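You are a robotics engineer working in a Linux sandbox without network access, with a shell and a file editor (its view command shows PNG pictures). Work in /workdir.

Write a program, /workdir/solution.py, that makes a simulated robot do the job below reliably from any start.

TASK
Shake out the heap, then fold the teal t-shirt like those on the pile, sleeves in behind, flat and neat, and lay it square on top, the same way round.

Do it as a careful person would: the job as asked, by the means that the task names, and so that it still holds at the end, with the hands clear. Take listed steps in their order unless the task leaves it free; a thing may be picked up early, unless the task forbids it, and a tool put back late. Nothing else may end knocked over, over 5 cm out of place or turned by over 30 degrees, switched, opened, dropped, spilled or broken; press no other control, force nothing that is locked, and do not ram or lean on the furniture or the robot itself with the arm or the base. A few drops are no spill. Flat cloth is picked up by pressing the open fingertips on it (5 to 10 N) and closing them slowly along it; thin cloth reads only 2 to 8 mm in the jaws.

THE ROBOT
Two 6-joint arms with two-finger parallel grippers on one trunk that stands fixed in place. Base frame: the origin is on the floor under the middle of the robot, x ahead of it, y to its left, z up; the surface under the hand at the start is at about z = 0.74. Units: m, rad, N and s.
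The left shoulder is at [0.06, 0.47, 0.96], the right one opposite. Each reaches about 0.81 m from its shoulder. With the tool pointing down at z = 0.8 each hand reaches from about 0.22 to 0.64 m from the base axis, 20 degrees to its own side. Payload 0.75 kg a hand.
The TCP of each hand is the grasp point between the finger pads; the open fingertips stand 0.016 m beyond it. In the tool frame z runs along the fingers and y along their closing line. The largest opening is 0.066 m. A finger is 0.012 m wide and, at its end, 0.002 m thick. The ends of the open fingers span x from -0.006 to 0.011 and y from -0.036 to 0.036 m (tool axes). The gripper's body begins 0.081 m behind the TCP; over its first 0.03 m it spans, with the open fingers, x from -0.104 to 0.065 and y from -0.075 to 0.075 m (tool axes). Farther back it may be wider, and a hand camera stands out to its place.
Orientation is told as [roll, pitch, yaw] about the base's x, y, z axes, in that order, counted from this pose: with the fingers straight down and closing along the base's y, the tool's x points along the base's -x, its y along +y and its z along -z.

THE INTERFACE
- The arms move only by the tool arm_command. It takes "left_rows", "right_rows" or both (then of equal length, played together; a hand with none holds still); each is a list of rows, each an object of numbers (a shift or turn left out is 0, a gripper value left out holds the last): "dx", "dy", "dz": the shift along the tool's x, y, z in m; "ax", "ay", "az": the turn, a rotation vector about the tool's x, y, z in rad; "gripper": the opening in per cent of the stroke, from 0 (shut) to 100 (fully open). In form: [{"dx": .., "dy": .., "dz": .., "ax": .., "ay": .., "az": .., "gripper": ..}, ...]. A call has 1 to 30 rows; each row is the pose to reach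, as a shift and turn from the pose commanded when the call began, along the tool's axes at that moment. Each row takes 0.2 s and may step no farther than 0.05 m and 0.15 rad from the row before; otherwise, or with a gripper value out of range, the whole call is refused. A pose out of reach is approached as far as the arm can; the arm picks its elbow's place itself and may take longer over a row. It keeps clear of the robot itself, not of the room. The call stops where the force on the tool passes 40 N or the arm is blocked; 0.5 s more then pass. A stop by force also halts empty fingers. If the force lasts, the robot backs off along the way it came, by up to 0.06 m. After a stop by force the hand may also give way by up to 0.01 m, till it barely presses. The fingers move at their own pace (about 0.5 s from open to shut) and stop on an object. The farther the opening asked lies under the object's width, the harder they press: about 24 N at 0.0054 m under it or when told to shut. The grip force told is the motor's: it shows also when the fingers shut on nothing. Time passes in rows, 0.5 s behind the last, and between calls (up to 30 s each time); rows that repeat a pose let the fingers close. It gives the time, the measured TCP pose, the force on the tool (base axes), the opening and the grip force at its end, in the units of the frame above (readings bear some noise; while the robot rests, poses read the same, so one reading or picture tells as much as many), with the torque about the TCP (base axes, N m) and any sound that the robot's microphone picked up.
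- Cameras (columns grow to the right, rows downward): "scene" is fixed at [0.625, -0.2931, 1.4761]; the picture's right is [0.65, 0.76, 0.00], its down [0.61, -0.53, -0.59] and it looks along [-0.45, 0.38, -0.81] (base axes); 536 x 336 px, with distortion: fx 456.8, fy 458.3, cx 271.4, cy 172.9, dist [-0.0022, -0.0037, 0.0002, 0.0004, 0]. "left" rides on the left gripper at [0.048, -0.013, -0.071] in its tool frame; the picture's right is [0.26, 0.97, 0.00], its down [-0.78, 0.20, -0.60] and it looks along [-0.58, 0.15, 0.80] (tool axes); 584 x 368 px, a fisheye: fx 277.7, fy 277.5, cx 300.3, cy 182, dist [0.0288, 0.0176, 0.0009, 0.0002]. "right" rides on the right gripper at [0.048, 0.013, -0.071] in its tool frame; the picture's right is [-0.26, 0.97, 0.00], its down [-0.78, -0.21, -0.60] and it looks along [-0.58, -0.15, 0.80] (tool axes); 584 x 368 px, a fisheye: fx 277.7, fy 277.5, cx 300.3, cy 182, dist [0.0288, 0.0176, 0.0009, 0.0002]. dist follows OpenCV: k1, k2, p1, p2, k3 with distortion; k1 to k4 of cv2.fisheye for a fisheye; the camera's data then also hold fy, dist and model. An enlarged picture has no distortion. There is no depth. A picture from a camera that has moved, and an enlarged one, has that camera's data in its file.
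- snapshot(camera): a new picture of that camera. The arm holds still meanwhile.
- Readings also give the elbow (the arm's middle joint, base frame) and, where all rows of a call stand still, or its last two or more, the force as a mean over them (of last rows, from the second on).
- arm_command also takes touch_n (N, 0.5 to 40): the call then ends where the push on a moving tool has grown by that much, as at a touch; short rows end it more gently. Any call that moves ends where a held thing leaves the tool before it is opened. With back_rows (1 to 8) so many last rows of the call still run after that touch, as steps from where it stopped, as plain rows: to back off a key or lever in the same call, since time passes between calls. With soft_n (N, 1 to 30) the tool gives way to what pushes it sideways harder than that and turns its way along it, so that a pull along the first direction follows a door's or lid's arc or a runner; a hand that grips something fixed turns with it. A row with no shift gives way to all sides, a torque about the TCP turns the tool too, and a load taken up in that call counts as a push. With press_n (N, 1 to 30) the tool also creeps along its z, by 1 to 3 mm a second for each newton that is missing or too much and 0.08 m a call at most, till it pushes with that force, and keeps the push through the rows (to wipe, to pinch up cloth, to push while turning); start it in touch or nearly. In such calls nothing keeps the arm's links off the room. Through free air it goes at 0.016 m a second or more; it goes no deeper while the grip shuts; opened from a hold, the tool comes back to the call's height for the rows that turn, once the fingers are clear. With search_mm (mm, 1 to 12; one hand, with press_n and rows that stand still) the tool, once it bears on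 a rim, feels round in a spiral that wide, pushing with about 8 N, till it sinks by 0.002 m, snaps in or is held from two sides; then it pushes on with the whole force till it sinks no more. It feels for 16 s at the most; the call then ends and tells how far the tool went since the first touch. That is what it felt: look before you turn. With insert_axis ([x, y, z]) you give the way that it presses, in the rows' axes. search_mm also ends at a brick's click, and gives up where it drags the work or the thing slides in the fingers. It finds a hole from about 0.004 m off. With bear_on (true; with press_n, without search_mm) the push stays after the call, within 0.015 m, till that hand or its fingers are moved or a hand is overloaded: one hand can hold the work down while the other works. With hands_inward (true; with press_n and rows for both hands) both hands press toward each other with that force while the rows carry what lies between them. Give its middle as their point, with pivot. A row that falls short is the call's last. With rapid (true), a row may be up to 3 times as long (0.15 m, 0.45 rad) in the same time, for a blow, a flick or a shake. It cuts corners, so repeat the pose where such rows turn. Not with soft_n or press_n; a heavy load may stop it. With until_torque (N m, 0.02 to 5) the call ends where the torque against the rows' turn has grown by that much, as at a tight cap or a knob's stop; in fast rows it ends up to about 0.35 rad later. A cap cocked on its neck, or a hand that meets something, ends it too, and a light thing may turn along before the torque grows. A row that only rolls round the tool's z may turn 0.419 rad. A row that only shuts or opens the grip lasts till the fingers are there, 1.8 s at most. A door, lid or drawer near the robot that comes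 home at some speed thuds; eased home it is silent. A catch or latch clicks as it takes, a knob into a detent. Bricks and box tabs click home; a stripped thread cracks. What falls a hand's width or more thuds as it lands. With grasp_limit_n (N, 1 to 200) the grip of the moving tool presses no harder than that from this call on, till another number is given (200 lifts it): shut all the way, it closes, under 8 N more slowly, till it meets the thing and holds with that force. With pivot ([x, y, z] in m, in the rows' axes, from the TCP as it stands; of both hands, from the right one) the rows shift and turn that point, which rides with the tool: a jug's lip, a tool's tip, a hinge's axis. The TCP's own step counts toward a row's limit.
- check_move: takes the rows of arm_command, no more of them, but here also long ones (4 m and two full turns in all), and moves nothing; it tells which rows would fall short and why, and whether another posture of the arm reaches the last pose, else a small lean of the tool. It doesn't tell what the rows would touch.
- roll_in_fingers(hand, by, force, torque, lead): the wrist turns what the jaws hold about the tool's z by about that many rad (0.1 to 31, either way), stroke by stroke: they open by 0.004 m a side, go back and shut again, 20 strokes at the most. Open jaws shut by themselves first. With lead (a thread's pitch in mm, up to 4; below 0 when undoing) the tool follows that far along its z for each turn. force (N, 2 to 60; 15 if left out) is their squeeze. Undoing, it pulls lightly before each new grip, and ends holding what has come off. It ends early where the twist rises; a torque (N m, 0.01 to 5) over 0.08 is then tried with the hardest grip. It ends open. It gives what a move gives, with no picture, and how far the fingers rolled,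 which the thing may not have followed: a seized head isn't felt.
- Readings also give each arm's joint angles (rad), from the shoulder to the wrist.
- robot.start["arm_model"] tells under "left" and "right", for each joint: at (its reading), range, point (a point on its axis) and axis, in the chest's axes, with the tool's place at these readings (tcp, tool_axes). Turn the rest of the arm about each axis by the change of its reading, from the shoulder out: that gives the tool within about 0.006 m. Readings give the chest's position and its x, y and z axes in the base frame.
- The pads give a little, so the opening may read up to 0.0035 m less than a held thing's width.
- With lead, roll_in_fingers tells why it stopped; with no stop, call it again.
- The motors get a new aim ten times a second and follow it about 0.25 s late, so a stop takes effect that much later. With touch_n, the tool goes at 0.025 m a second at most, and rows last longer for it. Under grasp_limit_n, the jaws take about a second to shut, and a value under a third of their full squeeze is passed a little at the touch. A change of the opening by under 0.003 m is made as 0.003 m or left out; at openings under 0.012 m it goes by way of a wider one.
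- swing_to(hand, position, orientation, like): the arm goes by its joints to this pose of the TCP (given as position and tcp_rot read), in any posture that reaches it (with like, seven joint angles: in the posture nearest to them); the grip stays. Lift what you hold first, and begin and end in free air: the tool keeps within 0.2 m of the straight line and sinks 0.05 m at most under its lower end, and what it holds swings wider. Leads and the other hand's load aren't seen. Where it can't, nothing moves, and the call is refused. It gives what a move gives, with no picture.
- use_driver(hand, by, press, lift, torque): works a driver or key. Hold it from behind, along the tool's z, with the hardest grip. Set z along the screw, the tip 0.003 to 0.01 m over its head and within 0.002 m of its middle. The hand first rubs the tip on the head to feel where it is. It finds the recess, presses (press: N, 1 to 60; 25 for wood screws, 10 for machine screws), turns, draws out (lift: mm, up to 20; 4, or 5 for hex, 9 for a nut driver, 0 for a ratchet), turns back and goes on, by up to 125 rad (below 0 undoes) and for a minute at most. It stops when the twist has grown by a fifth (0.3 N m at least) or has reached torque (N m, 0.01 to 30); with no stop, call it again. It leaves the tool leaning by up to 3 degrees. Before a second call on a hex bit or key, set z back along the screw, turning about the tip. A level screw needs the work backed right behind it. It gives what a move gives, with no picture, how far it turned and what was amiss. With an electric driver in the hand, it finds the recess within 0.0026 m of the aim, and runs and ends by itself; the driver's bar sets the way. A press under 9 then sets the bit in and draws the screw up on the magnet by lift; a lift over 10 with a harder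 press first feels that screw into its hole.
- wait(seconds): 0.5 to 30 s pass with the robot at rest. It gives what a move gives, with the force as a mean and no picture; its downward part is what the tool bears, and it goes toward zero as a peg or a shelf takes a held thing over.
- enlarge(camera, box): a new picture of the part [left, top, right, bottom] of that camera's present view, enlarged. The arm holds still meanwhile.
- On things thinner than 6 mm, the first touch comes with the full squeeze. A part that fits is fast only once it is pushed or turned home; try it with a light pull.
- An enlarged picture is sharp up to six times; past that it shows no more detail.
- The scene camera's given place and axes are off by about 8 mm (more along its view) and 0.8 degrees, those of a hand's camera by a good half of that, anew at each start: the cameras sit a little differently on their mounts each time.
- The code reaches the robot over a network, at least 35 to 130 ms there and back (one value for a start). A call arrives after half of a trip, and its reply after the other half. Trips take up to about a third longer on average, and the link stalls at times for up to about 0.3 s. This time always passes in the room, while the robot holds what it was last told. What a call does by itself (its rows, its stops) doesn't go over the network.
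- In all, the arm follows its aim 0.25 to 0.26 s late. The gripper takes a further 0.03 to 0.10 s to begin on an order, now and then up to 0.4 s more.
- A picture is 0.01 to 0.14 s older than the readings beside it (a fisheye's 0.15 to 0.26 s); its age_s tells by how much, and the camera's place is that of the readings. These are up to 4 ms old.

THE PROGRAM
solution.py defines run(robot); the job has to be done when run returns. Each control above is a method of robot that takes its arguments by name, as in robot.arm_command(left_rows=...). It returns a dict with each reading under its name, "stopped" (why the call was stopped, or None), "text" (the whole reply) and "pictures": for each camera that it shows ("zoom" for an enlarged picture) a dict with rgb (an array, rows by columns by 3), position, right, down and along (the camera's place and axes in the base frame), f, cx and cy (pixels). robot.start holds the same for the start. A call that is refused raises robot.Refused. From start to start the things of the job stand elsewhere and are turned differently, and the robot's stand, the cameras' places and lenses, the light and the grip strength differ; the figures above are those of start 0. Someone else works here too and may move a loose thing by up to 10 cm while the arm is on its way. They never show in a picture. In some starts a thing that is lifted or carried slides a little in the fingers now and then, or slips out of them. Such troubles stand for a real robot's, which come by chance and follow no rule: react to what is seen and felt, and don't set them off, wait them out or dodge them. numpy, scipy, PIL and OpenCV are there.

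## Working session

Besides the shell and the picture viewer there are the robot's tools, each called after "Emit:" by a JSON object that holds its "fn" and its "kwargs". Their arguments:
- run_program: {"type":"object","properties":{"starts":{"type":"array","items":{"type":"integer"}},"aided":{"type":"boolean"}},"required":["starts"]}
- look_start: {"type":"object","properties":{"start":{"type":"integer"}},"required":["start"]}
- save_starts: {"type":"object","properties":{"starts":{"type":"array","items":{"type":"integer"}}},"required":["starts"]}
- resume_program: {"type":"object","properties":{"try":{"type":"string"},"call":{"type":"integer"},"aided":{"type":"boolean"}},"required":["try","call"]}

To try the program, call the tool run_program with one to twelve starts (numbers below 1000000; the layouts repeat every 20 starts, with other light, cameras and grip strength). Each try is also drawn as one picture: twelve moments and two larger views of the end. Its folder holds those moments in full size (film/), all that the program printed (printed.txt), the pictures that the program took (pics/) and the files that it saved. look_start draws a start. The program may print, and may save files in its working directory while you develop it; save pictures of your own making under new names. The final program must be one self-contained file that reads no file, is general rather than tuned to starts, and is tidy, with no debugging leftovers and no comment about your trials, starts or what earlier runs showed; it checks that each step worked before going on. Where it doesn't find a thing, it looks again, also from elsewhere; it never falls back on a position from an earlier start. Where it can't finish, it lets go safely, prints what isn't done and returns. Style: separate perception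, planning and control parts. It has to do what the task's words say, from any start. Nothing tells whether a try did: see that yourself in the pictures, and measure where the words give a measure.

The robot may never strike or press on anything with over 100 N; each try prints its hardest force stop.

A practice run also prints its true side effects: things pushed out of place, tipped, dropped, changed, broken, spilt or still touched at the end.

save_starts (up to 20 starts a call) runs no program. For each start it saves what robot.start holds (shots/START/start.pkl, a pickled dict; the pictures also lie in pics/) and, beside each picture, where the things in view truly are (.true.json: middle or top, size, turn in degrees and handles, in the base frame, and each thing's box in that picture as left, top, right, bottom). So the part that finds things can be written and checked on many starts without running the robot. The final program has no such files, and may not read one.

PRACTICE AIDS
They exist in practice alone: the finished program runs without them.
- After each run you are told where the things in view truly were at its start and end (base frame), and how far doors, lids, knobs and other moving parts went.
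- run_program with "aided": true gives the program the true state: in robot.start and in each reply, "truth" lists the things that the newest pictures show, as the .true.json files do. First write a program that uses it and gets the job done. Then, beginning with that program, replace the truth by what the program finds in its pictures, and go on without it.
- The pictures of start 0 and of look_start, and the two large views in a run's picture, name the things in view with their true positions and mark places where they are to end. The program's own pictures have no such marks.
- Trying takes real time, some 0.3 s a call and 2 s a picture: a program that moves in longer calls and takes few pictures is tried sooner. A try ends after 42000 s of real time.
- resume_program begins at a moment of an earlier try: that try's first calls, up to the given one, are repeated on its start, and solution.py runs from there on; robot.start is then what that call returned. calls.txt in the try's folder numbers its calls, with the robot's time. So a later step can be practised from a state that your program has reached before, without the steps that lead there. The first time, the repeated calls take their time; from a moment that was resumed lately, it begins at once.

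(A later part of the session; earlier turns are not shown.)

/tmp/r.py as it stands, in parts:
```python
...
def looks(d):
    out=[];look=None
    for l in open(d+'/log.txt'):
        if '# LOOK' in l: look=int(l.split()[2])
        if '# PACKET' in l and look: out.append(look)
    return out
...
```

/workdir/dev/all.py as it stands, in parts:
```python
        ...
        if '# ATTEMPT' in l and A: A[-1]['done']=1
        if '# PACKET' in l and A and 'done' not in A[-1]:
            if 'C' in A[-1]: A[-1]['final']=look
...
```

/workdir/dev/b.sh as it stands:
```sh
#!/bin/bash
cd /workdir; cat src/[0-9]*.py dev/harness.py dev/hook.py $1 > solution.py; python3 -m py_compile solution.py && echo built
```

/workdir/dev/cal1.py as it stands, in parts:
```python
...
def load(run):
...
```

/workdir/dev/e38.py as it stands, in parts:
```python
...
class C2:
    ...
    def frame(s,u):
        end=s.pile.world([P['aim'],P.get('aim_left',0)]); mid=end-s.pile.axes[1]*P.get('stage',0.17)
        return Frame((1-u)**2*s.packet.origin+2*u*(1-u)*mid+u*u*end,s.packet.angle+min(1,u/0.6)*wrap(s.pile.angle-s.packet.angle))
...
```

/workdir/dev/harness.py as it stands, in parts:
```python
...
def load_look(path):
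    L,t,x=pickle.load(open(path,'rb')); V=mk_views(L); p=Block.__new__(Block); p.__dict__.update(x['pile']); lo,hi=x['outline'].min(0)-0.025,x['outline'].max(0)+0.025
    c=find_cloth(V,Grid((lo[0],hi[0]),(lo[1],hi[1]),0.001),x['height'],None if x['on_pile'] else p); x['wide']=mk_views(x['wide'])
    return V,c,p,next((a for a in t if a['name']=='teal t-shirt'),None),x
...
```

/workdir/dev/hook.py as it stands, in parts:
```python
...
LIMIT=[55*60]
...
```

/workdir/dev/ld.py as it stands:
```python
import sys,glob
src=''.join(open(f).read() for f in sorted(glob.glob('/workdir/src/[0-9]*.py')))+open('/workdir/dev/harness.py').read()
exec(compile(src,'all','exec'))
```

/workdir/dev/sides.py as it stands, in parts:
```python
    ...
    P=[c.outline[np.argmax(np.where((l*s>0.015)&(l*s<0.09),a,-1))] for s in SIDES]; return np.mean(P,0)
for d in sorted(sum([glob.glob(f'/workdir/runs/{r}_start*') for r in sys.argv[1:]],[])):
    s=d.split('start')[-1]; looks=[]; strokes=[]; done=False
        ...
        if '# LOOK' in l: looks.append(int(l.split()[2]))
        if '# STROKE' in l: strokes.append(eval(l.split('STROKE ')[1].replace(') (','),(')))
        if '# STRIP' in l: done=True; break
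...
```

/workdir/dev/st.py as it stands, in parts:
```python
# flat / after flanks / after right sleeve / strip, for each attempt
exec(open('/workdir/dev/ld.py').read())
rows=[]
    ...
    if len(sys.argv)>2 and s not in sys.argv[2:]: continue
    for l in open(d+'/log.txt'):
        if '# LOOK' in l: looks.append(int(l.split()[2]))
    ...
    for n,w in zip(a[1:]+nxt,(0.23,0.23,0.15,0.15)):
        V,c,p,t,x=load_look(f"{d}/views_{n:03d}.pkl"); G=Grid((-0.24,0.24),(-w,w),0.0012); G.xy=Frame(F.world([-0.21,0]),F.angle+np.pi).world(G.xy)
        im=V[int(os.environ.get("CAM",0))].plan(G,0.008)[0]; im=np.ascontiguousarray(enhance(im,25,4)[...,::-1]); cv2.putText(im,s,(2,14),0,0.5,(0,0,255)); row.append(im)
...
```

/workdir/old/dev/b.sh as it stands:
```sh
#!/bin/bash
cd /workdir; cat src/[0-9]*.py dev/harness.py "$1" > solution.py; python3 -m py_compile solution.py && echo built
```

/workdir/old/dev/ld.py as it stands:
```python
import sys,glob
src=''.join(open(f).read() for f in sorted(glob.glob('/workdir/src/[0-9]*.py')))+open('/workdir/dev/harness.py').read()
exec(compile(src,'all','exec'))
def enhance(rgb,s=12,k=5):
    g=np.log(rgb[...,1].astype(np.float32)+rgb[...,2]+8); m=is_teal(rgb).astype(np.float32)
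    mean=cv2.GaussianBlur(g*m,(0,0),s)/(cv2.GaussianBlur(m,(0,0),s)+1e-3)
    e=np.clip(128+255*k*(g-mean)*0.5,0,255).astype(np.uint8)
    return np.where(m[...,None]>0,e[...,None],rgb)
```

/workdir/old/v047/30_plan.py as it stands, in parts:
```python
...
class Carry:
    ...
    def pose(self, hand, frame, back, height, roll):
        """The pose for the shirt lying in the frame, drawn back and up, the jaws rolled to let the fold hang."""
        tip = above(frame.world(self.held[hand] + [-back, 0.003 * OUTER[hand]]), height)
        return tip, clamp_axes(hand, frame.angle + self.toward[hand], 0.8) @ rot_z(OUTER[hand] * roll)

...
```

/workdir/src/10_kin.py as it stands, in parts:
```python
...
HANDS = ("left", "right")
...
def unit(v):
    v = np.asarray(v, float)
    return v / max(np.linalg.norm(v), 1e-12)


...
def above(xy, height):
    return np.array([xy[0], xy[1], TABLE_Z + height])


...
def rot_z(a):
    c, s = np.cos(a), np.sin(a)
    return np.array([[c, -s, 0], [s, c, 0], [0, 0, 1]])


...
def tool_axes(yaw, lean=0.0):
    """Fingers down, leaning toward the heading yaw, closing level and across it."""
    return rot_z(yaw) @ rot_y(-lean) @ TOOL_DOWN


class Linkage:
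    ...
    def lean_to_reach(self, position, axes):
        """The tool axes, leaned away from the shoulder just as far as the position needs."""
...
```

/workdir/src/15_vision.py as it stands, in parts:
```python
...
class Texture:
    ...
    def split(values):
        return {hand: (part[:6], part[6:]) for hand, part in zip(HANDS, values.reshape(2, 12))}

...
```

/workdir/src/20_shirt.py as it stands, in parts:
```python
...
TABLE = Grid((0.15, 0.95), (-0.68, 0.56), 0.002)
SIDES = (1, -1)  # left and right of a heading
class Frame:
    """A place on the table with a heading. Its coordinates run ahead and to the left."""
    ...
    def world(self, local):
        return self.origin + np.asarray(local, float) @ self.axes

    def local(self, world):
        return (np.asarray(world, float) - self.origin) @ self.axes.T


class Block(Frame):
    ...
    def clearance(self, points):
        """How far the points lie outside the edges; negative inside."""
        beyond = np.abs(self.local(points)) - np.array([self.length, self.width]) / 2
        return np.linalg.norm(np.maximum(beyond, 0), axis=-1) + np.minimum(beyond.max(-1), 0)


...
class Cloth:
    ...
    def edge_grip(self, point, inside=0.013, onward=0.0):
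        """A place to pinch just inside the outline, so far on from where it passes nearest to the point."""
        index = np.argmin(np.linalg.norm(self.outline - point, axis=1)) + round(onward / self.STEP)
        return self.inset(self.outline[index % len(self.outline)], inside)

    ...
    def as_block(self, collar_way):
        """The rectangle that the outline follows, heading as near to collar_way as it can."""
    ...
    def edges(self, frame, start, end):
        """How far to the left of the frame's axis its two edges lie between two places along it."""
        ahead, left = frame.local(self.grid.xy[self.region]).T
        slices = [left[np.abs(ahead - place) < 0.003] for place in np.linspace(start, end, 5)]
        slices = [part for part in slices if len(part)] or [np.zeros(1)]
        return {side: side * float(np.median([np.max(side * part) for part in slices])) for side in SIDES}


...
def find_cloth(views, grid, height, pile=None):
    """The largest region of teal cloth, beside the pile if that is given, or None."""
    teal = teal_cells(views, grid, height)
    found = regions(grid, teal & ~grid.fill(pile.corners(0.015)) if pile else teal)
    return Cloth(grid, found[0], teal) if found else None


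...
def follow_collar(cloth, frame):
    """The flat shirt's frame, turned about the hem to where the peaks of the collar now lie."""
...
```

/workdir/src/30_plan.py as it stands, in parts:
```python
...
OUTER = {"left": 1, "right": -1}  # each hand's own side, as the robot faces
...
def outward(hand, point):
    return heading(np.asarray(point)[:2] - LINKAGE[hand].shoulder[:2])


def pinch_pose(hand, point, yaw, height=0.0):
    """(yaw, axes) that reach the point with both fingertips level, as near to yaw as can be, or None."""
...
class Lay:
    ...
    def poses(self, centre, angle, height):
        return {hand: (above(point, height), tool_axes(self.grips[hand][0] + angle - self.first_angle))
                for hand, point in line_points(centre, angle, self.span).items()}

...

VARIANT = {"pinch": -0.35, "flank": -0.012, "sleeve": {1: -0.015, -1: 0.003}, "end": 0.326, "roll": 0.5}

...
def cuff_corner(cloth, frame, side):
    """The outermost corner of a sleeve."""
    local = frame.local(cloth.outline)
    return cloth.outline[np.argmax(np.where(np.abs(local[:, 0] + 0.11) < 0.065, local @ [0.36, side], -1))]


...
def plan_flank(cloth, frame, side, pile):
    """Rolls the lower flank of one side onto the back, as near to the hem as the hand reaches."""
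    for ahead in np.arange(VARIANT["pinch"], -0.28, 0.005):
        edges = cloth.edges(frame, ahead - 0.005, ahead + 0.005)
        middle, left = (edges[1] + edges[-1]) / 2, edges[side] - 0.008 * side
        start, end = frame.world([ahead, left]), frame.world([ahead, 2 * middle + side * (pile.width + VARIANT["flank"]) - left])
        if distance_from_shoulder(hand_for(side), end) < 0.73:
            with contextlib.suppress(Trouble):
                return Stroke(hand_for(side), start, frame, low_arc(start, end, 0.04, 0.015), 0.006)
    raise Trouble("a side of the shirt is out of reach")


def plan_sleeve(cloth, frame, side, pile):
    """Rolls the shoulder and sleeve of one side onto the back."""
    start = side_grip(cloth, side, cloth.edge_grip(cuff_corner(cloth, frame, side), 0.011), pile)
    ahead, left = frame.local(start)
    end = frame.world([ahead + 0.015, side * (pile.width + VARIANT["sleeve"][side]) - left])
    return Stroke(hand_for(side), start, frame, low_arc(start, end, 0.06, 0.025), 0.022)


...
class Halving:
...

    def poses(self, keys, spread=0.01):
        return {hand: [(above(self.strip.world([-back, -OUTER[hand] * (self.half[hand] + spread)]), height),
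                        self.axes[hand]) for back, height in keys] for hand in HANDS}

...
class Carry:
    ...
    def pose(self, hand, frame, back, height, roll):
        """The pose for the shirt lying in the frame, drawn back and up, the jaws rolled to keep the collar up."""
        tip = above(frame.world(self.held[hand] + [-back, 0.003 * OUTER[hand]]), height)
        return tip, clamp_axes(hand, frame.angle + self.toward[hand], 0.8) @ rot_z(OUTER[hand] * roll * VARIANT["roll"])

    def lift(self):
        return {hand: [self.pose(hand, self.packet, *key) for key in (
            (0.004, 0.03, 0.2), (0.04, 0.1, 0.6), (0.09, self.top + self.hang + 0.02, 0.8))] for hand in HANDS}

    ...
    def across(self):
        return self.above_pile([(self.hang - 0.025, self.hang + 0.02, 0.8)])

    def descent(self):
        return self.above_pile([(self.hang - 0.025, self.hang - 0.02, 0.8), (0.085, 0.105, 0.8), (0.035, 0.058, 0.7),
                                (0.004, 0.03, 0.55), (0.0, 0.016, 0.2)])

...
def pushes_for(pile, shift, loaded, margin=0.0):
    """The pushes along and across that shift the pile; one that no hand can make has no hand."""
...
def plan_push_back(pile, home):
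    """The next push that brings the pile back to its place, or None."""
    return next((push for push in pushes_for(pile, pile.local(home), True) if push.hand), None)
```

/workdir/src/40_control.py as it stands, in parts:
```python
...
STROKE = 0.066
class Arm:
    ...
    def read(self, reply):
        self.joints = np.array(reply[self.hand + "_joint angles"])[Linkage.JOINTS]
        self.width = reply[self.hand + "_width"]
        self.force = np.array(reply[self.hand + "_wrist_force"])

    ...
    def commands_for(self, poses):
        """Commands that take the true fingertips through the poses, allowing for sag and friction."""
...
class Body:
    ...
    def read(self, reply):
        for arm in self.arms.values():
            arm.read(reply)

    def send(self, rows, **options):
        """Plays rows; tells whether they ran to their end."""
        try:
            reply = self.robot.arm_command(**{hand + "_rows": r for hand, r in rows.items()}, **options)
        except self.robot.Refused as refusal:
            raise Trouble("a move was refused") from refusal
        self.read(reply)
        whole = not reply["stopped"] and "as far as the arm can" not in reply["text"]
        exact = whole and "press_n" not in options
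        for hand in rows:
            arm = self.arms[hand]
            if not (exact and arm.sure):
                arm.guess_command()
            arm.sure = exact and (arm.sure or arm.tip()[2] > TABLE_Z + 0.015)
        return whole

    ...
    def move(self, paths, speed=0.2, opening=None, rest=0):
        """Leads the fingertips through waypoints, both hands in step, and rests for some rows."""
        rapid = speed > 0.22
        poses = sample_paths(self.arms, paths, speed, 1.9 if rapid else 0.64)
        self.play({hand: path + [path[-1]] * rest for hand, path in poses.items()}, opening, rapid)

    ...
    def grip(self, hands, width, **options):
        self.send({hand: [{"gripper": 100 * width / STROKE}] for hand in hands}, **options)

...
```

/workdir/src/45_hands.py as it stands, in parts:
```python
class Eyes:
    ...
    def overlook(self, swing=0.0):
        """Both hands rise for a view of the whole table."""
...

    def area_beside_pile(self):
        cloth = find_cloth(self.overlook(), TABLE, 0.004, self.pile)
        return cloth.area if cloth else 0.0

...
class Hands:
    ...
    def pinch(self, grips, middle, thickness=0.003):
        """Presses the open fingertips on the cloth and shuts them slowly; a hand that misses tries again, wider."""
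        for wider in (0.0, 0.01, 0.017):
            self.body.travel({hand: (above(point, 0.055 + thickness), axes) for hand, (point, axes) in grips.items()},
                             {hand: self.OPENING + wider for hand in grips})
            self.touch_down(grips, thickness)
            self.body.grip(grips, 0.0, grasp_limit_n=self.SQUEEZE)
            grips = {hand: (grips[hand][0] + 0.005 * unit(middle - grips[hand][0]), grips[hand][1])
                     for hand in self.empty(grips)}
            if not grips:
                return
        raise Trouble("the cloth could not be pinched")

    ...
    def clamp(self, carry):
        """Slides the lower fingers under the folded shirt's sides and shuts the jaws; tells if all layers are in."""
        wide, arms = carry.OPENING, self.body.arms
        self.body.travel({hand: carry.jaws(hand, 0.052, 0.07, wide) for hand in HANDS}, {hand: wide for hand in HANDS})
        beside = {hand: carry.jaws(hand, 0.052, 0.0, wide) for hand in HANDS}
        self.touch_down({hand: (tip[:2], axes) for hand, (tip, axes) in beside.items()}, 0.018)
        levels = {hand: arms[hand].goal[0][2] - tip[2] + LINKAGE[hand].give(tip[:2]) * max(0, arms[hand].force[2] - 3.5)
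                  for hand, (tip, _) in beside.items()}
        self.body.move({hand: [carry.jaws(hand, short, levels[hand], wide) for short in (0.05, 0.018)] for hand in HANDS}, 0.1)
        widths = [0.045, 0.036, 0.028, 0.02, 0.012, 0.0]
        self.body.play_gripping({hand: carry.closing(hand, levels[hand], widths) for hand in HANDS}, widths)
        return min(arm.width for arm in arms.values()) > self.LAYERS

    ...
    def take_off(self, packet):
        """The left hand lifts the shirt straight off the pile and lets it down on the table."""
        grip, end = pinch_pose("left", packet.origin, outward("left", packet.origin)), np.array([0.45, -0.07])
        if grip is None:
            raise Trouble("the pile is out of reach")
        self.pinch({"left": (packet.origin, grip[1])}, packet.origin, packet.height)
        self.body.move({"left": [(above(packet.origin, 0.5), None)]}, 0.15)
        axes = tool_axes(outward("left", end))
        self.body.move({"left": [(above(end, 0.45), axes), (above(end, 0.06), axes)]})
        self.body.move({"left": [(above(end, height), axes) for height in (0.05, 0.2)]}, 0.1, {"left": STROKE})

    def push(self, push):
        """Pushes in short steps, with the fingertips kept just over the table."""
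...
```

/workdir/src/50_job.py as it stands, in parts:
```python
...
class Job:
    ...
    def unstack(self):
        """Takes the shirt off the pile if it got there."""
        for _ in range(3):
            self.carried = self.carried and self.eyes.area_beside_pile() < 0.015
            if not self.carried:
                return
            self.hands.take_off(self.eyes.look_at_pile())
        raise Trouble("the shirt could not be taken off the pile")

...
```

```bash
cd /workdir && cat > dev/sides2.py <<'E'
exec(open('/workdir/dev/ld.py').read())
rows=[]
mm=lambda v:np.round(1000*np.array(v)).astype(int).tolist()
for d in sorted(sum([glob.glob(f'/workdir/runs/{r}_start*') for r in sys.argv[1:]],[])):
    s=d.split('start')[-1]; looks=[]; strokes=[]; A=[]
    for l in open(d+'/log.txt'):
        if '# LOOK' in l: looks.append(int(l.split()[2]))
        if '# STROKE' in l: strokes.append(eval(l.split('STROKE ')[1].replace(') (','),(')))
        if '# STRIP' in l: A.append([looks[-4:],strokes[-4:]])
        if '# PACKET' in l and len(A[-1])==2: A[-1].append(looks[-1])
    for a in A:
        if len(a)<3: continue
        F=Frame(*pickle.load(open(f"{d}/state_{a[0][-1]}.pkl",'rb'))['keep']['flat']); L=[load_look(f'{d}/views_{n:03d}.pkl') for n in a[0]+[a[2]]]
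        f=follow_collar(L[1][1],F); c=L[3][1]; c0=L[0][1]; cp=L[4][1]; pk=cp.as_block(-F.axes[0]); pr=Frame(cp.printed.mean(0),pk.angle); pr=Frame(pk.world([0,pk.local(pr.origin)[1]]),pk.angle)
        for i,side in enumerate(SIDES):
            r=[s,'RL'[i],'flank',mm(F.local(a[1][i][1])[0]),'cuff0',mm(F.local(c0.edge_grip(cuff_corner(c0,F,side),0.011))*[1,side]),'start',mm(f.local(a[1][2+i][1])*[1,side]),'end',mm(f.local(a[1][2+i][2])*[1,side]),
               'e',[side*mm(c.edges(f,x-.005,x+.005)[side]) for x in (-.05,-.1,-.15,-.2,-.3,-.39)],'pk',[-side*mm(cp.edges(pr,x-.005,x+.005)[-side]) for x in (.07,.02,-.03,-.07)]]
            rows.append(r)
for r in sorted(rows,key=lambda r:r[1]): print(*r)
E
python3 dev/sides2.py 051 052 2>&1 | tr -d ',' | cut -c1-170
```

```text
36 L flank -360 cuff0 [-118 208] start [-122 175] end [-111 -6] e [76 78 80 80 75 80] pk [84 91 98 101]
37 L flank -335 cuff0 [-119 222] start [-136 179] end [-126 -14] e [73 77 79 78 68 74] pk [78 93 112 119]
38 L flank -310 cuff0 [-113 209] start [-161 168] end [-146 11] e [81 81 85 83 72 70] pk [93 96 104 104]
39 L flank -360 cuff0 [-108 214] start [-144 199] end [-137 -34] e [72 76 78 80 82 80] pk [103 102 106 107]
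40 L flank -335 cuff0 [-121 209] start [-142 179] end [-131 -12] e [73 77 78 75 77 85] pk [94 93 94 95]
41 L flank -310 cuff0 [-113 220] start [-161 181] end [-147 -2] e [83 86 81 76 71 66] pk [100 109 110 94]
42 L flank -360 cuff0 [-118 221] start [-144 183] end [-137 -24] e [68 74 75 69 69 71] pk [87 81 95 103]
43 L flank -335 cuff0 [-113 217] start [-160 186] end [-146 -11] e [79 77 76 78 78 83] pk [96 104 110 108]
44 L flank -310 cuff0 [-110 217] start [-152 185] end [-138 -7] e [85 89 89 87 80 76] pk [99 106 117 122]
45 L flank -360 cuff0 [-124 212] start [-138 169] end [-131 -18] e [71 74 79 79 80 80] pk [100 102 107 109]
46 L flank -335 cuff0 [-113 214] start [-143 182] end [-129 1] e [87 88 89 90 91 100] pk [101 97 103 107]
47 L flank -310 cuff0 [-109 214] start [-159 185] end [-145 -7] e [82 90 86 82 74 70] pk [97 117 127 122]
48 L flank -345 cuff0 [-110 214] start [-151 190] end [-137 -8] e [89 91 94 94 82 90] pk [106 115 118 111]
48 L flank -350 cuff0 [-112 219] start [-148 197] end [-133 -15] e [83 85 85 86 80 77] pk [92 94 100 106]
49 L flank -351 cuff0 [-111 221] start [-144 195] end [-130 -13] e [73 81 83 83 73 76] pk [85 93 101 102]
49 L flank -350 cuff0 [-117 217] start [-153 186] end [-138 -4] e [81 82 80 85 78 81] pk [90 111 121 114]
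50 L flank -350 cuff0 [-107 212] start [-138 193] end [-124 -13] e [77 80 81 78 75 71] pk [94 106 117 117]
50 L flank -350 cuff0 [-111 211] start [-138 197] end [-123 -17] e [79 81 78 76 80 81] pk [98 98 101 105]
51 L flank -350 cuff0 [-120 215] start [-140 197] end [-125 -14] e [85 87 90 90 81 92] pk [88 97 110 112]
52 L flank -350 cuff0 [-108 212] start [-146 196] end [-132 -13] e [86 85 85 85 77 76] pk [105 119 123 122]
52 L flank -350 cuff0 [-109 205] start [-157 192] end [-142 -9] e [80 82 83 80 75 83] pk [93 104 112 120]
53 L flank -350 cuff0 [-118 224] start [-149 194] end [-134 -12] e [74 75 74 71 75 71] pk [90 93 97 96]
53 L flank -350 cuff0 [-112 226] start [-153 201] end [-138 -19] e [81 81 83 83 79 85] pk [98 107 119 128]
54 L flank -350 cuff0 [-113 210] start [-148 185] end [-134 -2] e [82 81 78 74 68 62] pk [100 100 102 102]
55 L flank -350 cuff0 [-115 204] start [-136 183] end [-122 -4] e [84 86 82 74 74 81] pk [94 105 111 105]
56 L flank -350 cuff0 [-123 230] start [-150 194] end [-136 -13] e [78 84 87 87 74 80] pk [94 105 117 124]
56 L flank -350 cuff0 [-113 213] start [-146 188] end [-132 -7] e [86 89 90 91 76 77] pk [95 117 123 118]
57 L flank -350 cuff0 [-112 222] start [-149 198] end [-134 -17] e [92 95 95 98 92 98] pk [95 96 101 106]
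58 L flank -350 cuff0 [-106 208] start [-132 173] end [-117 11] e [86 88 94 95 79 91] pk [105 106 110 112]
59 L flank -350 cuff0 [-119 207] start [-153 174] end [-138 7] e [79 82 82 83 85 87] pk [87 87 86 89]
36 R flank -360 cuff0 [-111 223] start [-135 195] end [-117 -3] e [85 91 92 87 69 51] pk [81 88 89 85]
37 R flank -335 cuff0 [-137 207] start [-92 172] end [-75 21] e [94 98 97 96 83 79] pk [93 95 95 93]
38 R flank -310 cuff0 [-116 224] start [-155 180] end [-140 0] e [89 90 89 85 82 88] pk [83 88 88 85]
39 R flank -360 cuff0 [-107 219] start [-135 189] end [-115 9] e [105 106 105 101 87 75] pk [83 93 96 96]
40 R flank -335 cuff0 [-109 231] start [-143 191] end [-124 -6] e [99 99 91 85 67 60] pk [90 101 104 91]
41 R flank -310 cuff0 [-101 218] start [-143 186] end [-127 1] e [96 97 94 93 80 102] pk [92 92 90 87]
42 R flank -360 cuff0 [-105 211] start [-131 187] end [-110 9] e [107 104 95 93 82 72] pk [95 99 100 98]
43 R flank -335 cuff0 [-109 223] start [-143 190] end [-127 -9] e [96 101 99 95 82 73] pk [88 92 94 92]
44 R flank -310 cuff0 [-108 220] start [-144 171] end [-129 9] e [81 83 80 76 60 58] pk [73 83 76 73]
45 R flank -360 cuff0 [-107 232] start [-133 199] end [-111 -1] e [101 103 102 99 86 74] pk [80 94 91 91]
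46 R flank -335 cuff0 [-101 228] start [-134 190] end [-120 -7] e [96 99 100 102 95 86] pk [92 100 105 104]
47 R flank -310 cuff0 [-100 208] start [-143 168] end [-127 11] e [94 95 92 89 85 95] pk [82 87 85 84]
48 R flank -350 cuff0 [-105 204] start [-145 186] end [-130 -22] e [85 94 93 91 79 76] pk [85 91 89 85]
48 R flank -350 cuff0 [-103 216] start [-133 190] end [-118 -25] e [91 91 92 93 85 81] pk [85 93 98 97]
49 R flank -350 cuff0 [-107 223] start [-142 195] end [-127 -30] e [85 94 98 94 82 73] pk [78 88 96 98]
49 R flank -350 cuff0 [-98 211] start [-141 187] end [-127 -22] e [85 91 91 90 78 70] pk [79 84 86 85]
50 R flank -350 cuff0 [-117 222] start [-142 191] end [-128 -29] e [82 92 96 97 87 81] pk [71 79 86 86]
50 R flank -350 cuff0 [-102 215] start [-126 187] end [-111 -25] e [82 90 91 89 76 71] pk [70 76 80 82]
51 R flank -350 cuff0 [-121 219] start [-138 197] end [-124 -31] e [86 92 97 97 85 75] pk [92 101 107 104]
52 R flank -350 cuff0 [-116 220] start [-147 182] end [-132 -17] e [86 91 93 90 84 79] pk [80 84 86 85]
52 R flank -350 cuff0 [-121 212] start [-110 163] end [-96 2] e [84 92 95 97 84 75] pk [71 76 78 79]
53 R flank -350 cuff0 [-126 207] start [-114 169] end [-100 -6] e [76 85 92 95 90 82] pk [67 79 85 88]
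53 R flank -350 cuff0 [-101 217] start [-136 197] end [-122 -34] e [77 87 93 94 87 90] pk [75 90 93 90]
54 R flank -350 cuff0 [-101 218] start [-135 182] end [-121 -18] e [91 99 104 102 90 81] pk [79 92 95 94]
55 R flank -350 cuff0 [-108 233] start [-142 198] end [-128 -35] e [88 99 102 98 75 57] pk [94 100 104 104]
56 R flank -350 cuff0 [-102 208] start [-125 195] end [-110 -32] e [83 93 100 102 87 80] pk [75 83 88 90]
56 R flank -350 cuff0 [-110 221] start [-132 189] end [-117 -25] e [84 94 97 98 88 77] pk [85 84 87 86]
57 R flank -350 cuff0 [-97 219] start [-133 200] end [-118 -38] e [82 91 92 93 82 70] pk [85 94 97 99]
58 R flank -350 cuff0 [-101 226] start [-142 191] end [-127 -26] e [85 92 95 92 84 76] pk [67 82 87 88]
59 R flank -350 cuff0 [-117 229] start [-146 186] end [-132 -23] e [85 95 98 96 88 78] pk [78 91 96 95]
```

```bash
cd /workdir && mkdir -p old/v052 && cp src/*.py old/v052/ && python3 - <<'E'
import re
def sub(path,a,b):
    s=open(path).read(); assert s.count(a)==1,(path,a,s.count(a)); open(path,'w').write(s.replace(a,b))
P,C,H,J='src/30_plan.py','src/40_control.py','src/45_hands.py','src/50_job.py'
sub(P,'VARIANT = {"pinch": -0.35, "flank": -0.012, "sleeve": {1: -0.015, -1: 0.003}, "end": 0.326, "roll": 0.5}',
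      'VARIANT = {"pinch": {1: -0.375, -1: -0.35}, "flank": -0.012, "sleeve": {1: (0.035, -0.022), -1: (0.05, -0.002)}, "end": 0.324}')
sub(P,'np.arange(VARIANT["pinch"], -0.28, 0.005)','np.arange(VARIANT["pinch"][side], -0.28, 0.005)')
sub(P,'''    end = frame.world([ahead + 0.015, side * (pile.width + VARIANT["sleeve"][side]) - left])''',
'''    onward, wider = VARIANT["sleeve"][side]
    end = frame.world([ahead + onward, side * (pile.width + wider) - left])''')
sub(P,'rot_z(OUTER[hand] * roll * VARIANT["roll"])','rot_z(OUTER[hand] * roll)')
sub(P,'(0.004, 0.03, 0.2), (0.04, 0.1, 0.6), (0.09, self.top + self.hang + 0.02, 0.8))]','(0.004, 0.03, 0.1), (0.04, 0.1, 0.3), (0.09, self.top + self.hang + 0.02, 0.4))]')
sub(P,'[(self.hang - 0.025, self.hang + 0.02, 0.8)]','[(self.hang - 0.025, self.hang + 0.02, 0.4)]')
sub(P,'''[(self.hang - 0.025, self.hang - 0.02, 0.8), (0.085, 0.105, 0.8), (0.035, 0.058, 0.7),
                                (0.004, 0.03, 0.55), (0.0, 0.016, 0.2)]''','''[(self.hang - 0.025, self.hang - 0.02, 0.4), (0.085, 0.105, 0.4), (0.035, 0.058, 0.35),
                                (0.004, 0.03, 0.275), (0.0, 0.016, 0.1)]''')
sub(P,'def poses(self, keys, spread=0.01):','def poses(self, keys, spread=0.007):')
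sub(P,'''    return next((push for push in pushes_for(pile, pile.local(home), True) if push.hand), None)''',
'''    shift = pile.local(home)
    return next((push for push in pushes_for(pile, shift * (np.abs(shift) > 0.02), True) if push.hand), None)''')
sub(C,'''            arm = self.arms[hand]
            commands = arm.commands_for(path)''','''            arm = self.arms[hand]
            path = [(tip, arm.linkage.lean_to_reach(tip, axes)) for tip, axes in path]
            commands = arm.commands_for(path)''')
sub(H,'''        return min(arm.width for arm in arms.values()) > self.LAYERS''','''        if max(arm.width for arm in arms.values()) > 0.01:
            self.body.grip(HANDS, 0.0)
        return all(self.LAYERS < arm.width < 0.015 for arm in arms.values())''')
sub(H,'grips[hand][0] + 0.005 * unit(middle','grips[hand][0] + 0.008 * unit(middle')
sub(H,'''    def area_beside_pile(self):
        cloth = find_cloth(self.overlook(), TABLE, 0.004, self.pile)
        return cloth.area if cloth else 0.0''','''    def sees_shirt_on_table(self):
        cloth = find_cloth(self.overlook(), TABLE, 0.015, self.pile)
        return bool(cloth) and self.pile.clearance(cloth.centre) > 0.07''')
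sub(H,'''        grip, end = pinch_pose("left", packet.origin, outward("left", packet.origin)), np.array([0.45, -0.07])''',
'''        grip = pinch_pose("left", packet.origin, outward("left", packet.origin))''')
sub(H,'''        axes = tool_axes(outward("left", end))
        self.body.move({"left": [(above(end, 0.45), axes), (above(end, 0.06), axes)]})''','''        far, end = np.array([0.4, -0.16]), np.array([0.42, -0.03])
        axes = tool_axes(outward("left", end))
        self.body.move({"left": [(above(far, 0.42), axes), (above(far, 0.2), axes), (above(end, 0.06), axes)]})''')
sub(J,'self.carried and self.eyes.area_beside_pile() < 0.015','self.carried and not self.eyes.sees_shirt_on_table()')
E
cat dev/need.py | head -40; cat dev/mock.py | head -60
```

```text
exec(open('/workdir/dev/mock.py').read().split('if __name__')[0])
for i,pile in enumerate(PILES):
    site=choose_site(pile); site=Frame(site.world([-0.02,0]),site.angle); t0=time.time()
    pk=Block(site.world([-0.26,0]),site.angle+np.pi,0.215,0.2); pk.cloth=poly_cloth(pk.corners()); P=[]; m=pile
    try:
        while p:=plan_push(pk,m): P.append(p); m=p.moved
    except Trouble: print(i,'none'); continue
    B=[]; b=m
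    while p:=plan_push_back(b,pile.origin): B.append(p); b=p.moved
    c=Carry(pk,m); tip,ax=c.jaws('left',0,0,0.008)
    print(i,pile.origin,round(np.degrees(pile.angle)),pile.local(m.origin),len(P),len(B),b.origin-pile.origin,'zone',round(m.clearance(tip[:2]+0.11*-unit(ax[:2,2])),3),round(time.time()-t0,1))
    trial('carry',lambda H:(H.clamp(c),H.carry(c)))
    for p in P+B: trial('push',lambda H:H.push(p))
    q=pile.placed(pile.origin); q.height=0.058
    trial('off',lambda H:H.take_off(q))
exec(open('/workdir/dev/ld.py').read())
PILES=[]
for s in range(20):
    for cam in ('scene','left'):
        P=[x for x in json.load(open(glob.glob(f'/workdir/shots/{s}/pics/*{cam}*.true.json')[0]))['things'] if x['name'].startswith('folded')]
        if P: break
    p=max(P,key=lambda x:x['centre'][2]); a=np.radians(p['yaw']+90); PILES.append(Block(np.array(p['centre'][:2])-0.004*direction(a),a,0.213,0.176,0.036))
class Mock:
    Refused=RuntimeError
    def __init__(s):
        s.cmd={h:LINKAGE[h].forward(Eyes.OVERLOOK[h]) for h in HANDS}; s.w={h:0.066 for h in HANDS}; s.bad=[]; s.t=0; s.start=s.reply(); s.tag=''
    def true(s,h):
        q=LINKAGE[h].inverse(*s.cmd[h]); return q+LINKAGE[h].sag(q)
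    def reply(s):
        o={'stopped':None,'text':''}
        for h in HANDS:
            o[h+'_joint angles']=np.insert(s.true(h),2,0); o[h+'_width']=max(s.w[h],0.005); o[h+'_wrist_force']=[0,0,max(0,(0.742-LINKAGE[h].forward(s.true(h))[0][2])/LINKAGE[h].give(s.cmd[h][0][:2]))]
        return o
    def arm_command(s,**k):
        H=[h for h in HANDS if h+'_rows' in k]; o=dict(s.cmd); n=len(k[H[0]+'_rows']); s.t+=0.2*n+0.6
        for i in range(2 if 'touch_n' in k else n):
            for h in H:
                r=k[h+'_rows'][i]; p,R=o[h]; R2=R@rot_about([r.get(a,0.) for a in('ax','ay','az')]); q0=s.true(h)
                s.cmd[h]=(p-TIP*R[:,2]+R@[r.get(a,0.) for a in('dx','dy','dz')]+TIP*R2[:,2],R2)
                if 'gripper' in r: s.w[h]=r['gripper']*STROKE/100
                q=LINKAGE[h].inverse(*s.cmd[h]); miss=np.linalg.norm(LINKAGE[h].forward(q)[0]-s.cmd[h][0])
                if miss>0.002 or np.any(q<Linkage.LOW-[0.2,0,0.3,0.1,0.1,0.1]) or np.any(q>Linkage.HIGH+0.06): s.bad.append((s.tag,h,'reach',s.cmd[h][0].round(3),q.round(2),round(miss,3)))
                if np.abs(s.true(h)-q0).max()>(0.9 if k.get('rapid') else 0.5): s.bad.append((s.tag,h,'jump',s.cmd[h][0].round(3),(s.true(h)-q0).round(2)))
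            F={h:LINKAGE[h].frames(s.true(h)) for h in HANDS}
            S={h:np.vstack([np.linspace(F[h][0],F[h][1],8),np.linspace(F[h][1],F[h][2]-0.1*F[h][3][:,2],4)]) for h in HANDS}
            d=np.linalg.norm(S['left'][:,None]-S['right'][None],axis=-1).min()
            if d<0.15: s.bad.append((s.tag,'both','near',round(d,3)))
        return s.reply()
def poly_cloth(P,step=0.002):
    g=Grid((P[:,0].min()-0.03,P[:,0].max()+0.03),(P[:,1].min()-0.03,P[:,1].max()+0.03),step); m=g.fill(P); return Cloth(g,m,m)
def sym(P): P=np.array(P); return np.vstack([P,P[::-1]*[1,-1]])
FLAT=sym(list(NECKLINE)+[[-0.046,0.132],[-0.075,0.18],[-0.185,0.195],[-0.185,0.155],[-0.43,0.14]])
STRIP=sym(list(NECKLINE)+[[-0.03,0.09],[-0.22,0.098],[-0.43,0.085]])
class S: pass
def fake_shirt(frame,up,hem=True):
    s=S(); s.cloth=poly_cloth(frame.world(FLAT)); s.face_up=up; s.shows_hem=hem; s.lies_flat=s.shows_yoke=True; s.flat=s.yoke=frame
    frame.hem=[frame.world([-0.414,0.12*k]) for k in SIDES]; frame.shoulders=[frame.world([-0.055,0.118*k]) for k in SIDES]; return s
def trial(tag,f):
    m=Mock(); m.tag=tag; b=Body(m); H=Hands(b); f(H); b.travel({h:LINKAGE[h].forward(Eyes.OVERLOOK[h]) for h in HANDS})
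    seen=set()
    for x in m.bad:
        if x[1:3] not in seen: seen.add(x[1:3]); print('   BAD',sum(y[1:3]==x[1:3] for y in m.bad),*x)
    return m.t
FLAT=sym(list(NECKLINE)+[[-0.046,0.132],*CUFF,[-0.181,0.15],[-0.43,0.14]])
TRAILED=sym(list(NECKLINE)+[[-0.03,0.07],[-0.06,0.08],[-0.09,0.135],[-0.17,0.11],[-0.3,0.145],[-0.43,0.14]])
if __name__=='__main__':
  for i,pile in enumerate(PILES):
    t0=time.time(); site=choose_site(pile); sh=fake_shirt(Frame(site.origin-[0.005,0],site.angle),False); T=0; m=sh.cloth.centre
    for plan in (plan_trail,plan_sleeve,plan_flank):
        for side in SIDES:
            r=plan(sh.cloth,sh.flat,side,pile); T+=trial(plan.__name__,lambda H:H.roll(r,m))
    v=sh.flat.local(r.start)[0]
    T+=trial('pull',lambda H:H.pull([plan_pull(poly_cloth(sh.flat.world(TRAILED)),sh.flat,side,pile) for side in SIDES],m))
    T+=trial('hang',lambda H:(H.take_tip([np.array([0.47,-0.16])],m),H.hang_out()))
    sc=poly_cloth(site.world(STRIP)); st=Strip(sc,site); T+=trial('halve',lambda H:H.halve(Halving(sc,st),m))
```

```bash
cd /workdir && python3 dev/need.py 2>&1 | cut -c1-170 | tail -32; cat > dev/v53.py <<'E'
def vary(n):
    Job.SLACKS=(0.0,); LIMIT[0]=55*60
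    VARIANT['sleeve']=[{1:(0.035,-0.022),-1:(0.05,-0.002)},{1:(0.05,-0.022),-1:(0.07,-0.002)},{1:(0.035,-0.03),-1:(0.055,-0.018)}][n%3]
E
dev/b.sh dev/v53.py
```

```text
0 [0.407 0.291] 15 [ 0.   -0.09] 1 1 [0. 0.] zone 0.015 0.1
1 [0.45  0.252] 8 [-0.   -0.06] 1 1 [-0.  0.] zone -0.002 0.1
2 [0.475 0.264] -17 [ 0.    -0.035] 1 1 [0. 0.] zone -0.007 0.0
3 [0.47  0.241] 25 [-0.08  0.  ] 1 1 [0. 0.] zone 0.041 0.1
4 [0.428 0.276] 19 [-0.045 -0.05 ] 2 2 [0. 0.] zone 0.034 0.3
5 [0.471 0.277] -4 [-0.015 -0.06 ] 2 1 [-0.015  0.001] zone -0.003 0.2
6 [0.465 0.288] -3 [ 0.   -0.07] 1 1 [0. 0.] zone -0.007 0.2
7 [0.418 0.252] -11 [0. 0.] 0 0 [0. 0.] zone 0.029 0.0
8 [0.433 0.272] -14 [-0.    -0.025] 1 1 [0. 0.] zone 0.012 0.0
9 [0.388 0.261] 5 [-0.    -0.015] 1 0 [ 0.001 -0.015] zone 0.055 0.0
10 [0.45  0.281] 31 [-0.095 -0.03 ] 2 2 [0. 0.] zone 0.05 0.5
11 [0.412 0.29 ] 13 [-0.    -0.085] 1 1 [-0.  0.] zone 0.012 0.1
12 [0.442 0.287] -4 [ 0.   -0.06] 1 1 [0. 0.] zone 0.005 0.1
13 [0.425 0.279] -15 [ 0.    -0.025] 1 1 [0. 0.] zone 0.022 0.0
14 [0.407 0.251] 8 [ 0.    -0.025] 1 1 [0. 0.] zone 0.043 0.0
15 [0.469 0.253] -16 [-0.    -0.025] 1 1 [0. 0.] zone 0.009 0.0
16 [0.422 0.276] -22 [-0.    -0.015] 1 0 [-0.006 -0.014] zone 0.04 0.0
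17 [0.473 0.298] -9 [-0.015 -0.07 ] 2 1 [-0.015  0.002] zone -0.013 0.3
18 [0.45  0.282] 25 [-0.09 -0.03] 2 2 [0. 0.] zone 0.056 0.5
19 [0.471 0.303] 0 [-0.015 -0.09 ] 2 1 [-0.015  0.   ] zone -0.013 0.4
built
```

Emit:
{"fn": "run_program", "kwargs": {"starts": [60,61,62,63,64,65,66,67,68,69,70,71], "aided": true}}

```text
start 60: the program ran to its end; ended at 399 s after 294 calls; force stops 0; side effects: none; picture: runs/053_start60/film.png
truly, at the start (base frame, m): teal t-shirt middle [0.455, -0.054, 0.771], its own corners (two of the hem, then the upper outer ends) [[0.464, -0.014, 0.741], [0.483, -0.064, 0.742], [0.467, -0.174, 0.741], [0.399, -0.017, 0.741]], the middle of its top edge [0.455, -0.078, 0.783], 20% lying open; folded teal t-shirt middle [0.411, 0.292, 0.771], turned -75.0 degrees; folded teal t-shirt middle [0.421, 0.305, 0.75], turned -78.0 degrees
truly, at the end (base frame, m): teal t-shirt middle [0.405, 0.296, 0.798], its own corners (two of the hem, then the upper outer ends) [[0.468, 0.334, 0.793], [0.481, 0.27, 0.793], [0.385, 0.317, 0.803], [0.424, 0.377, 0.782]], the middle of its top edge [0.508, 0.332, 0.783], 26% lying open
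The shirt lies folded on the pile.

start 61: the program ran to its end; ended at 506 s after 365 calls; force stops 0; side effects: none; picture: runs/053_start61/film.png
truly, at the start (base frame, m): teal t-shirt middle [0.463, -0.061, 0.772], its own corners (two of the hem, then the upper outer ends) [[0.376, -0.068, 0.742], [0.449, -0.056, 0.741], [0.509, -0.159, 0.741], [0.405, 0.015, 0.741]], the middle of its top edge [0.551, -0.084, 0.742], 21% lying open; folded teal t-shirt middle [0.454, 0.253, 0.771], turned -82.0 degrees; folded teal t-shirt middle [0.465, 0.264, 0.75], turned -84.0 degrees
truly, at the end (base frame, m): teal t-shirt middle [0.444, 0.249, 0.802], its own corners (two of the hem, then the upper outer ends) [[0.436, 0.173, 0.783], [0.501, 0.245, 0.788], [0.488, 0.315, 0.802], [0.446, 0.334, 0.79]], the middle of its top edge [0.555, 0.282, 0.783], 26% lying open
Not done: folding the shirt neatly onto the pile (it is not smooth; a part of it sticks out).

start 62: the program ran to its end; ended at 443 s after 335 calls; force stops 0; side effects: none; picture: runs/053_start62/film.png
truly, at the start (base frame, m): teal t-shirt middle [0.455, -0.054, 0.771], its own corners (two of the hem, then the upper outer ends) [[0.464, -0.014, 0.741], [0.483, -0.064, 0.742], [0.467, -0.174, 0.741], [0.399, -0.017, 0.741]], the middle of its top edge [0.455, -0.078, 0.783], 20% lying open; folded teal t-shirt middle [0.479, 0.263, 0.771], turned -107.0 degrees; folded teal t-shirt middle [0.489, 0.264, 0.75], turned -109.0 degrees
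truly, at the end (base frame, m): teal t-shirt middle [0.385, -0.04, 0.743], its own corners (two of the hem, then the upper outer ends) [[0.576, 0.142, 0.742], [0.619, -0.11, 0.751], [0.34, -0.283, 0.745], [0.277, 0.117, 0.741]], the middle of its top edge [0.222, -0.085, 0.712], 88% lying open

start 63: the program ran to its end; ended at 361 s after 230 calls; force stops 0; side effects: none; picture: runs/053_start63/film.png
truly, at the start (base frame, m): teal t-shirt middle [0.464, -0.061, 0.772], its own corners (two of the hem, then the upper outer ends) [[0.376, -0.068, 0.742], [0.449, -0.056, 0.741], [0.509, -0.159, 0.741], [0.405, 0.015, 0.741]], the middle of its top edge [0.551, -0.084, 0.742], 21% lying open; folded teal t-shirt middle [0.474, 0.243, 0.771], turned -65.0 degrees; folded teal t-shirt middle [0.482, 0.249, 0.75], turned -68.0 degrees
truly, at the end (base frame, m): teal t-shirt middle [0.432, -0.079, 0.746], its own corners (two of the hem, then the upper outer ends) [[0.599, -0.222, 0.747], [0.305, -0.245, 0.742], [0.217, 0.001, 0.704], [0.61, -0.058, 0.761]], the middle of its top edge [0.409, -0.016, 0.746], 68% lying open

start 64: the program ran to its end; ended at 475 s after 337 calls; force stops 0; side effects: none; picture: runs/053_start64/film.png
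truly, at the start (base frame, m): teal t-shirt middle [0.455, -0.054, 0.771], its own corners (two of the hem, then the upper outer ends) [[0.464, -0.014, 0.741], [0.483, -0.064, 0.742], [0.467, -0.174, 0.741], [0.399, -0.017, 0.741]], the middle of its top edge [0.455, -0.078, 0.783], 20% lying open; folded teal t-shirt middle [0.432, 0.277, 0.771], turned -71.0 degrees; folded teal t-shirt middle [0.441, 0.287, 0.75], turned -74.0 degrees
truly, at the end (base frame, m): teal t-shirt middle [0.42, 0.306, 0.798], its own corners (two of the hem, then the upper outer ends) [[0.448, 0.303, 0.796], [0.47, 0.277, 0.787], [0.445, 0.344, 0.813], [0.443, 0.389, 0.793]], the middle of its top edge [0.536, 0.319, 0.783], 28% lying open
The shirt lies folded on the pile.

start 65: the program ran to its end; ended at 361 s after 267 calls; force stops 0; side effects: none; picture: runs/053_start65/film.png
truly, at the start (base frame, m): teal t-shirt middle [0.475, -0.086, 0.771], its own corners (two of the hem, then the upper outer ends) [[0.466, -0.126, 0.741], [0.447, -0.076, 0.742], [0.463, 0.034, 0.741], [0.531, -0.123, 0.741]], the middle of its top edge [0.475, -0.062, 0.783], 20% lying open; folded teal t-shirt middle [0.475, 0.276, 0.771], turned -94.0 degrees; folded teal t-shirt middle [0.485, 0.276, 0.75], turned -97.0 degrees
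truly, at the end (base frame, m): teal t-shirt middle [0.46, 0.275, 0.801], its own corners (two of the hem, then the upper outer ends) [[0.462, 0.248, 0.783], [0.516, 0.249, 0.79], [0.465, 0.323, 0.798], [0.514, 0.359, 0.788]], the middle of its top edge [0.584, 0.285, 0.784], 27% lying open
The shirt lies folded on the pile.

start 66: the program ran to its end; ended at 391 s after 279 calls; force stops 0; side effects: none; picture: runs/053_start66/film.png
truly, at the start (base frame, m): teal t-shirt middle [0.455, -0.054, 0.771], its own corners (two of the hem, then the upper outer ends) [[0.464, -0.014, 0.741], [0.483, -0.064, 0.742], [0.467, -0.174, 0.741], [0.399, -0.017, 0.741]], the middle of its top edge [0.455, -0.078, 0.783], 20% lying open; folded teal t-shirt middle [0.469, 0.288, 0.771], turned -93.0 degrees; folded teal t-shirt middle [0.479, 0.288, 0.75], turned -96.0 degrees
truly, at the end (base frame, m): teal t-shirt middle [0.436, -0.082, 0.745], its own corners (two of the hem, then the upper outer ends) [[0.63, 0.086, 0.742], [0.645, -0.189, 0.744], [0.341, -0.282, 0.748], [0.313, 0.138, 0.747]], the middle of its top edge [0.263, -0.096, 0.742], 88% lying open

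start 67: the program ran to its end; ended at 488 s after 340 calls; force stops 0; side effects: none; picture: runs/053_start67/film.png
truly, at the start (base frame, m): teal t-shirt middle [0.464, -0.061, 0.772], its own corners (two of the hem, then the upper outer ends) [[0.376, -0.068, 0.742], [0.449, -0.056, 0.741], [0.509, -0.159, 0.741], [0.405, 0.015, 0.741]], the middle of its top edge [0.551, -0.084, 0.742], 21% lying open; folded teal t-shirt middle [0.422, 0.251, 0.771], turned -101.0 degrees; folded teal t-shirt middle [0.431, 0.249, 0.75], turned -103.0 degrees
truly, at the end (base frame, m): teal t-shirt middle [0.406, 0.24, 0.801], its own corners (two of the hem, then the upper outer ends) [[0.384, 0.172, 0.783], [0.432, 0.216, 0.811], [0.41, 0.257, 0.81], [0.426, 0.275, 0.782]], the middle of its top edge [0.526, 0.222, 0.783], 28% lying open
Not done: folding the shirt neatly onto the pile (a part of it sticks out).

start 68: the program ran to its end; ended at 415 s after 295 calls; force stops 0; side effects: none; picture: runs/053_start68/film.png
truly, at the start (base frame, m): teal t-shirt middle [0.467, -0.079, 0.772], its own corners (two of the hem, then the upper outer ends) [[0.554, -0.072, 0.742], [0.481, -0.084, 0.741], [0.421, 0.019, 0.741], [0.525, -0.155, 0.741]], the middle of its top edge [0.379, -0.056, 0.742], 21% lying open; folded teal t-shirt middle [0.437, 0.271, 0.771], turned -104.0 degrees; folded teal t-shirt middle [0.447, 0.27, 0.75], turned -106.0 degrees
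truly, at the end (base frame, m): teal t-shirt middle [0.426, 0.259, 0.8], its own corners (two of the hem, then the upper outer ends) [[0.48, 0.251, 0.793], [0.483, 0.237, 0.797], [0.45, 0.314, 0.808], [0.448, 0.247, 0.802]], the middle of its top edge [0.532, 0.238, 0.783], 25% lying open
The shirt lies folded on the pile.

start 69: the program ran to its end; ended at 379 s after 274 calls; force stops 0; side effects: none; picture: runs/053_start69/film.png
truly, at the start (base frame, m): teal t-shirt middle [0.463, -0.061, 0.772], its own corners (two of the hem, then the upper outer ends) [[0.376, -0.068, 0.742], [0.449, -0.056, 0.741], [0.509, -0.159, 0.741], [0.405, 0.015, 0.741]], the middle of its top edge [0.551, -0.084, 0.742], 21% lying open; folded teal t-shirt middle [0.392, 0.261, 0.771], turned -85.0 degrees; folded teal t-shirt middle [0.404, 0.268, 0.75], turned -88.0 degrees
truly, at the end (base frame, m): teal t-shirt middle [0.385, 0.25, 0.801], its own corners (two of the hem, then the upper outer ends) [[0.415, 0.195, 0.786], [0.447, 0.224, 0.801], [0.383, 0.268, 0.798], [0.423, 0.328, 0.782]], the middle of its top edge [0.499, 0.267, 0.785], 26% lying open
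The shirt lies folded on the pile.

start 70: the program ran to its end; ended at 428 s after 314 calls; force stops 0; side effects: none; picture: runs/053_start70/film.png
truly, at the start (base frame, m): teal t-shirt middle [0.467, -0.079, 0.772], its own corners (two of the hem, then the upper outer ends) [[0.554, -0.071, 0.742], [0.481, -0.084, 0.741], [0.421, 0.019, 0.741], [0.525, -0.155, 0.741]], the middle of its top edge [0.379, -0.056, 0.742], 21% lying open; folded teal t-shirt middle [0.453, 0.283, 0.771], turned -59.0 degrees; folded teal t-shirt middle [0.459, 0.288, 0.75], turned -61.0 degrees
truly, at the end (base frame, m): teal t-shirt middle [0.443, 0.289, 0.799], its own corners (two of the hem, then the upper outer ends) [[0.476, 0.318, 0.788], [0.484, 0.313, 0.793], [0.438, 0.289, 0.802], [0.41, 0.352, 0.794]], the middle of its top edge [0.523, 0.346, 0.783], 25% lying open
The shirt lies folded on the pile.

start 71: the program ran to its end; ended at 378 s after 281 calls; force stops 0; side effects: none; picture: runs/053_start71/film.png
truly, at the start (base frame, m): teal t-shirt middle [0.463, -0.061, 0.772], its own corners (two of the hem, then the upper outer ends) [[0.376, -0.068, 0.742], [0.449, -0.056, 0.741], [0.509, -0.159, 0.741], [0.405, 0.015, 0.741]], the middle of its top edge [0.551, -0.084, 0.742], 21% lying open; folded teal t-shirt middle [0.416, 0.291, 0.771], turned -77.0 degrees; folded teal t-shirt middle [0.426, 0.304, 0.75], turned -80.0 degrees
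truly, at the end (base frame, m): teal t-shirt middle [0.411, 0.285, 0.797], its own corners (two of the hem, then the upper outer ends) [[0.48, 0.334, 0.792], [0.501, 0.263, 0.794], [0.439, 0.239, 0.801], [0.449, 0.324, 0.798]], the middle of its top edge [0.509, 0.329, 0.783], 29% lying open
The shirt lies folded on the pile.
```

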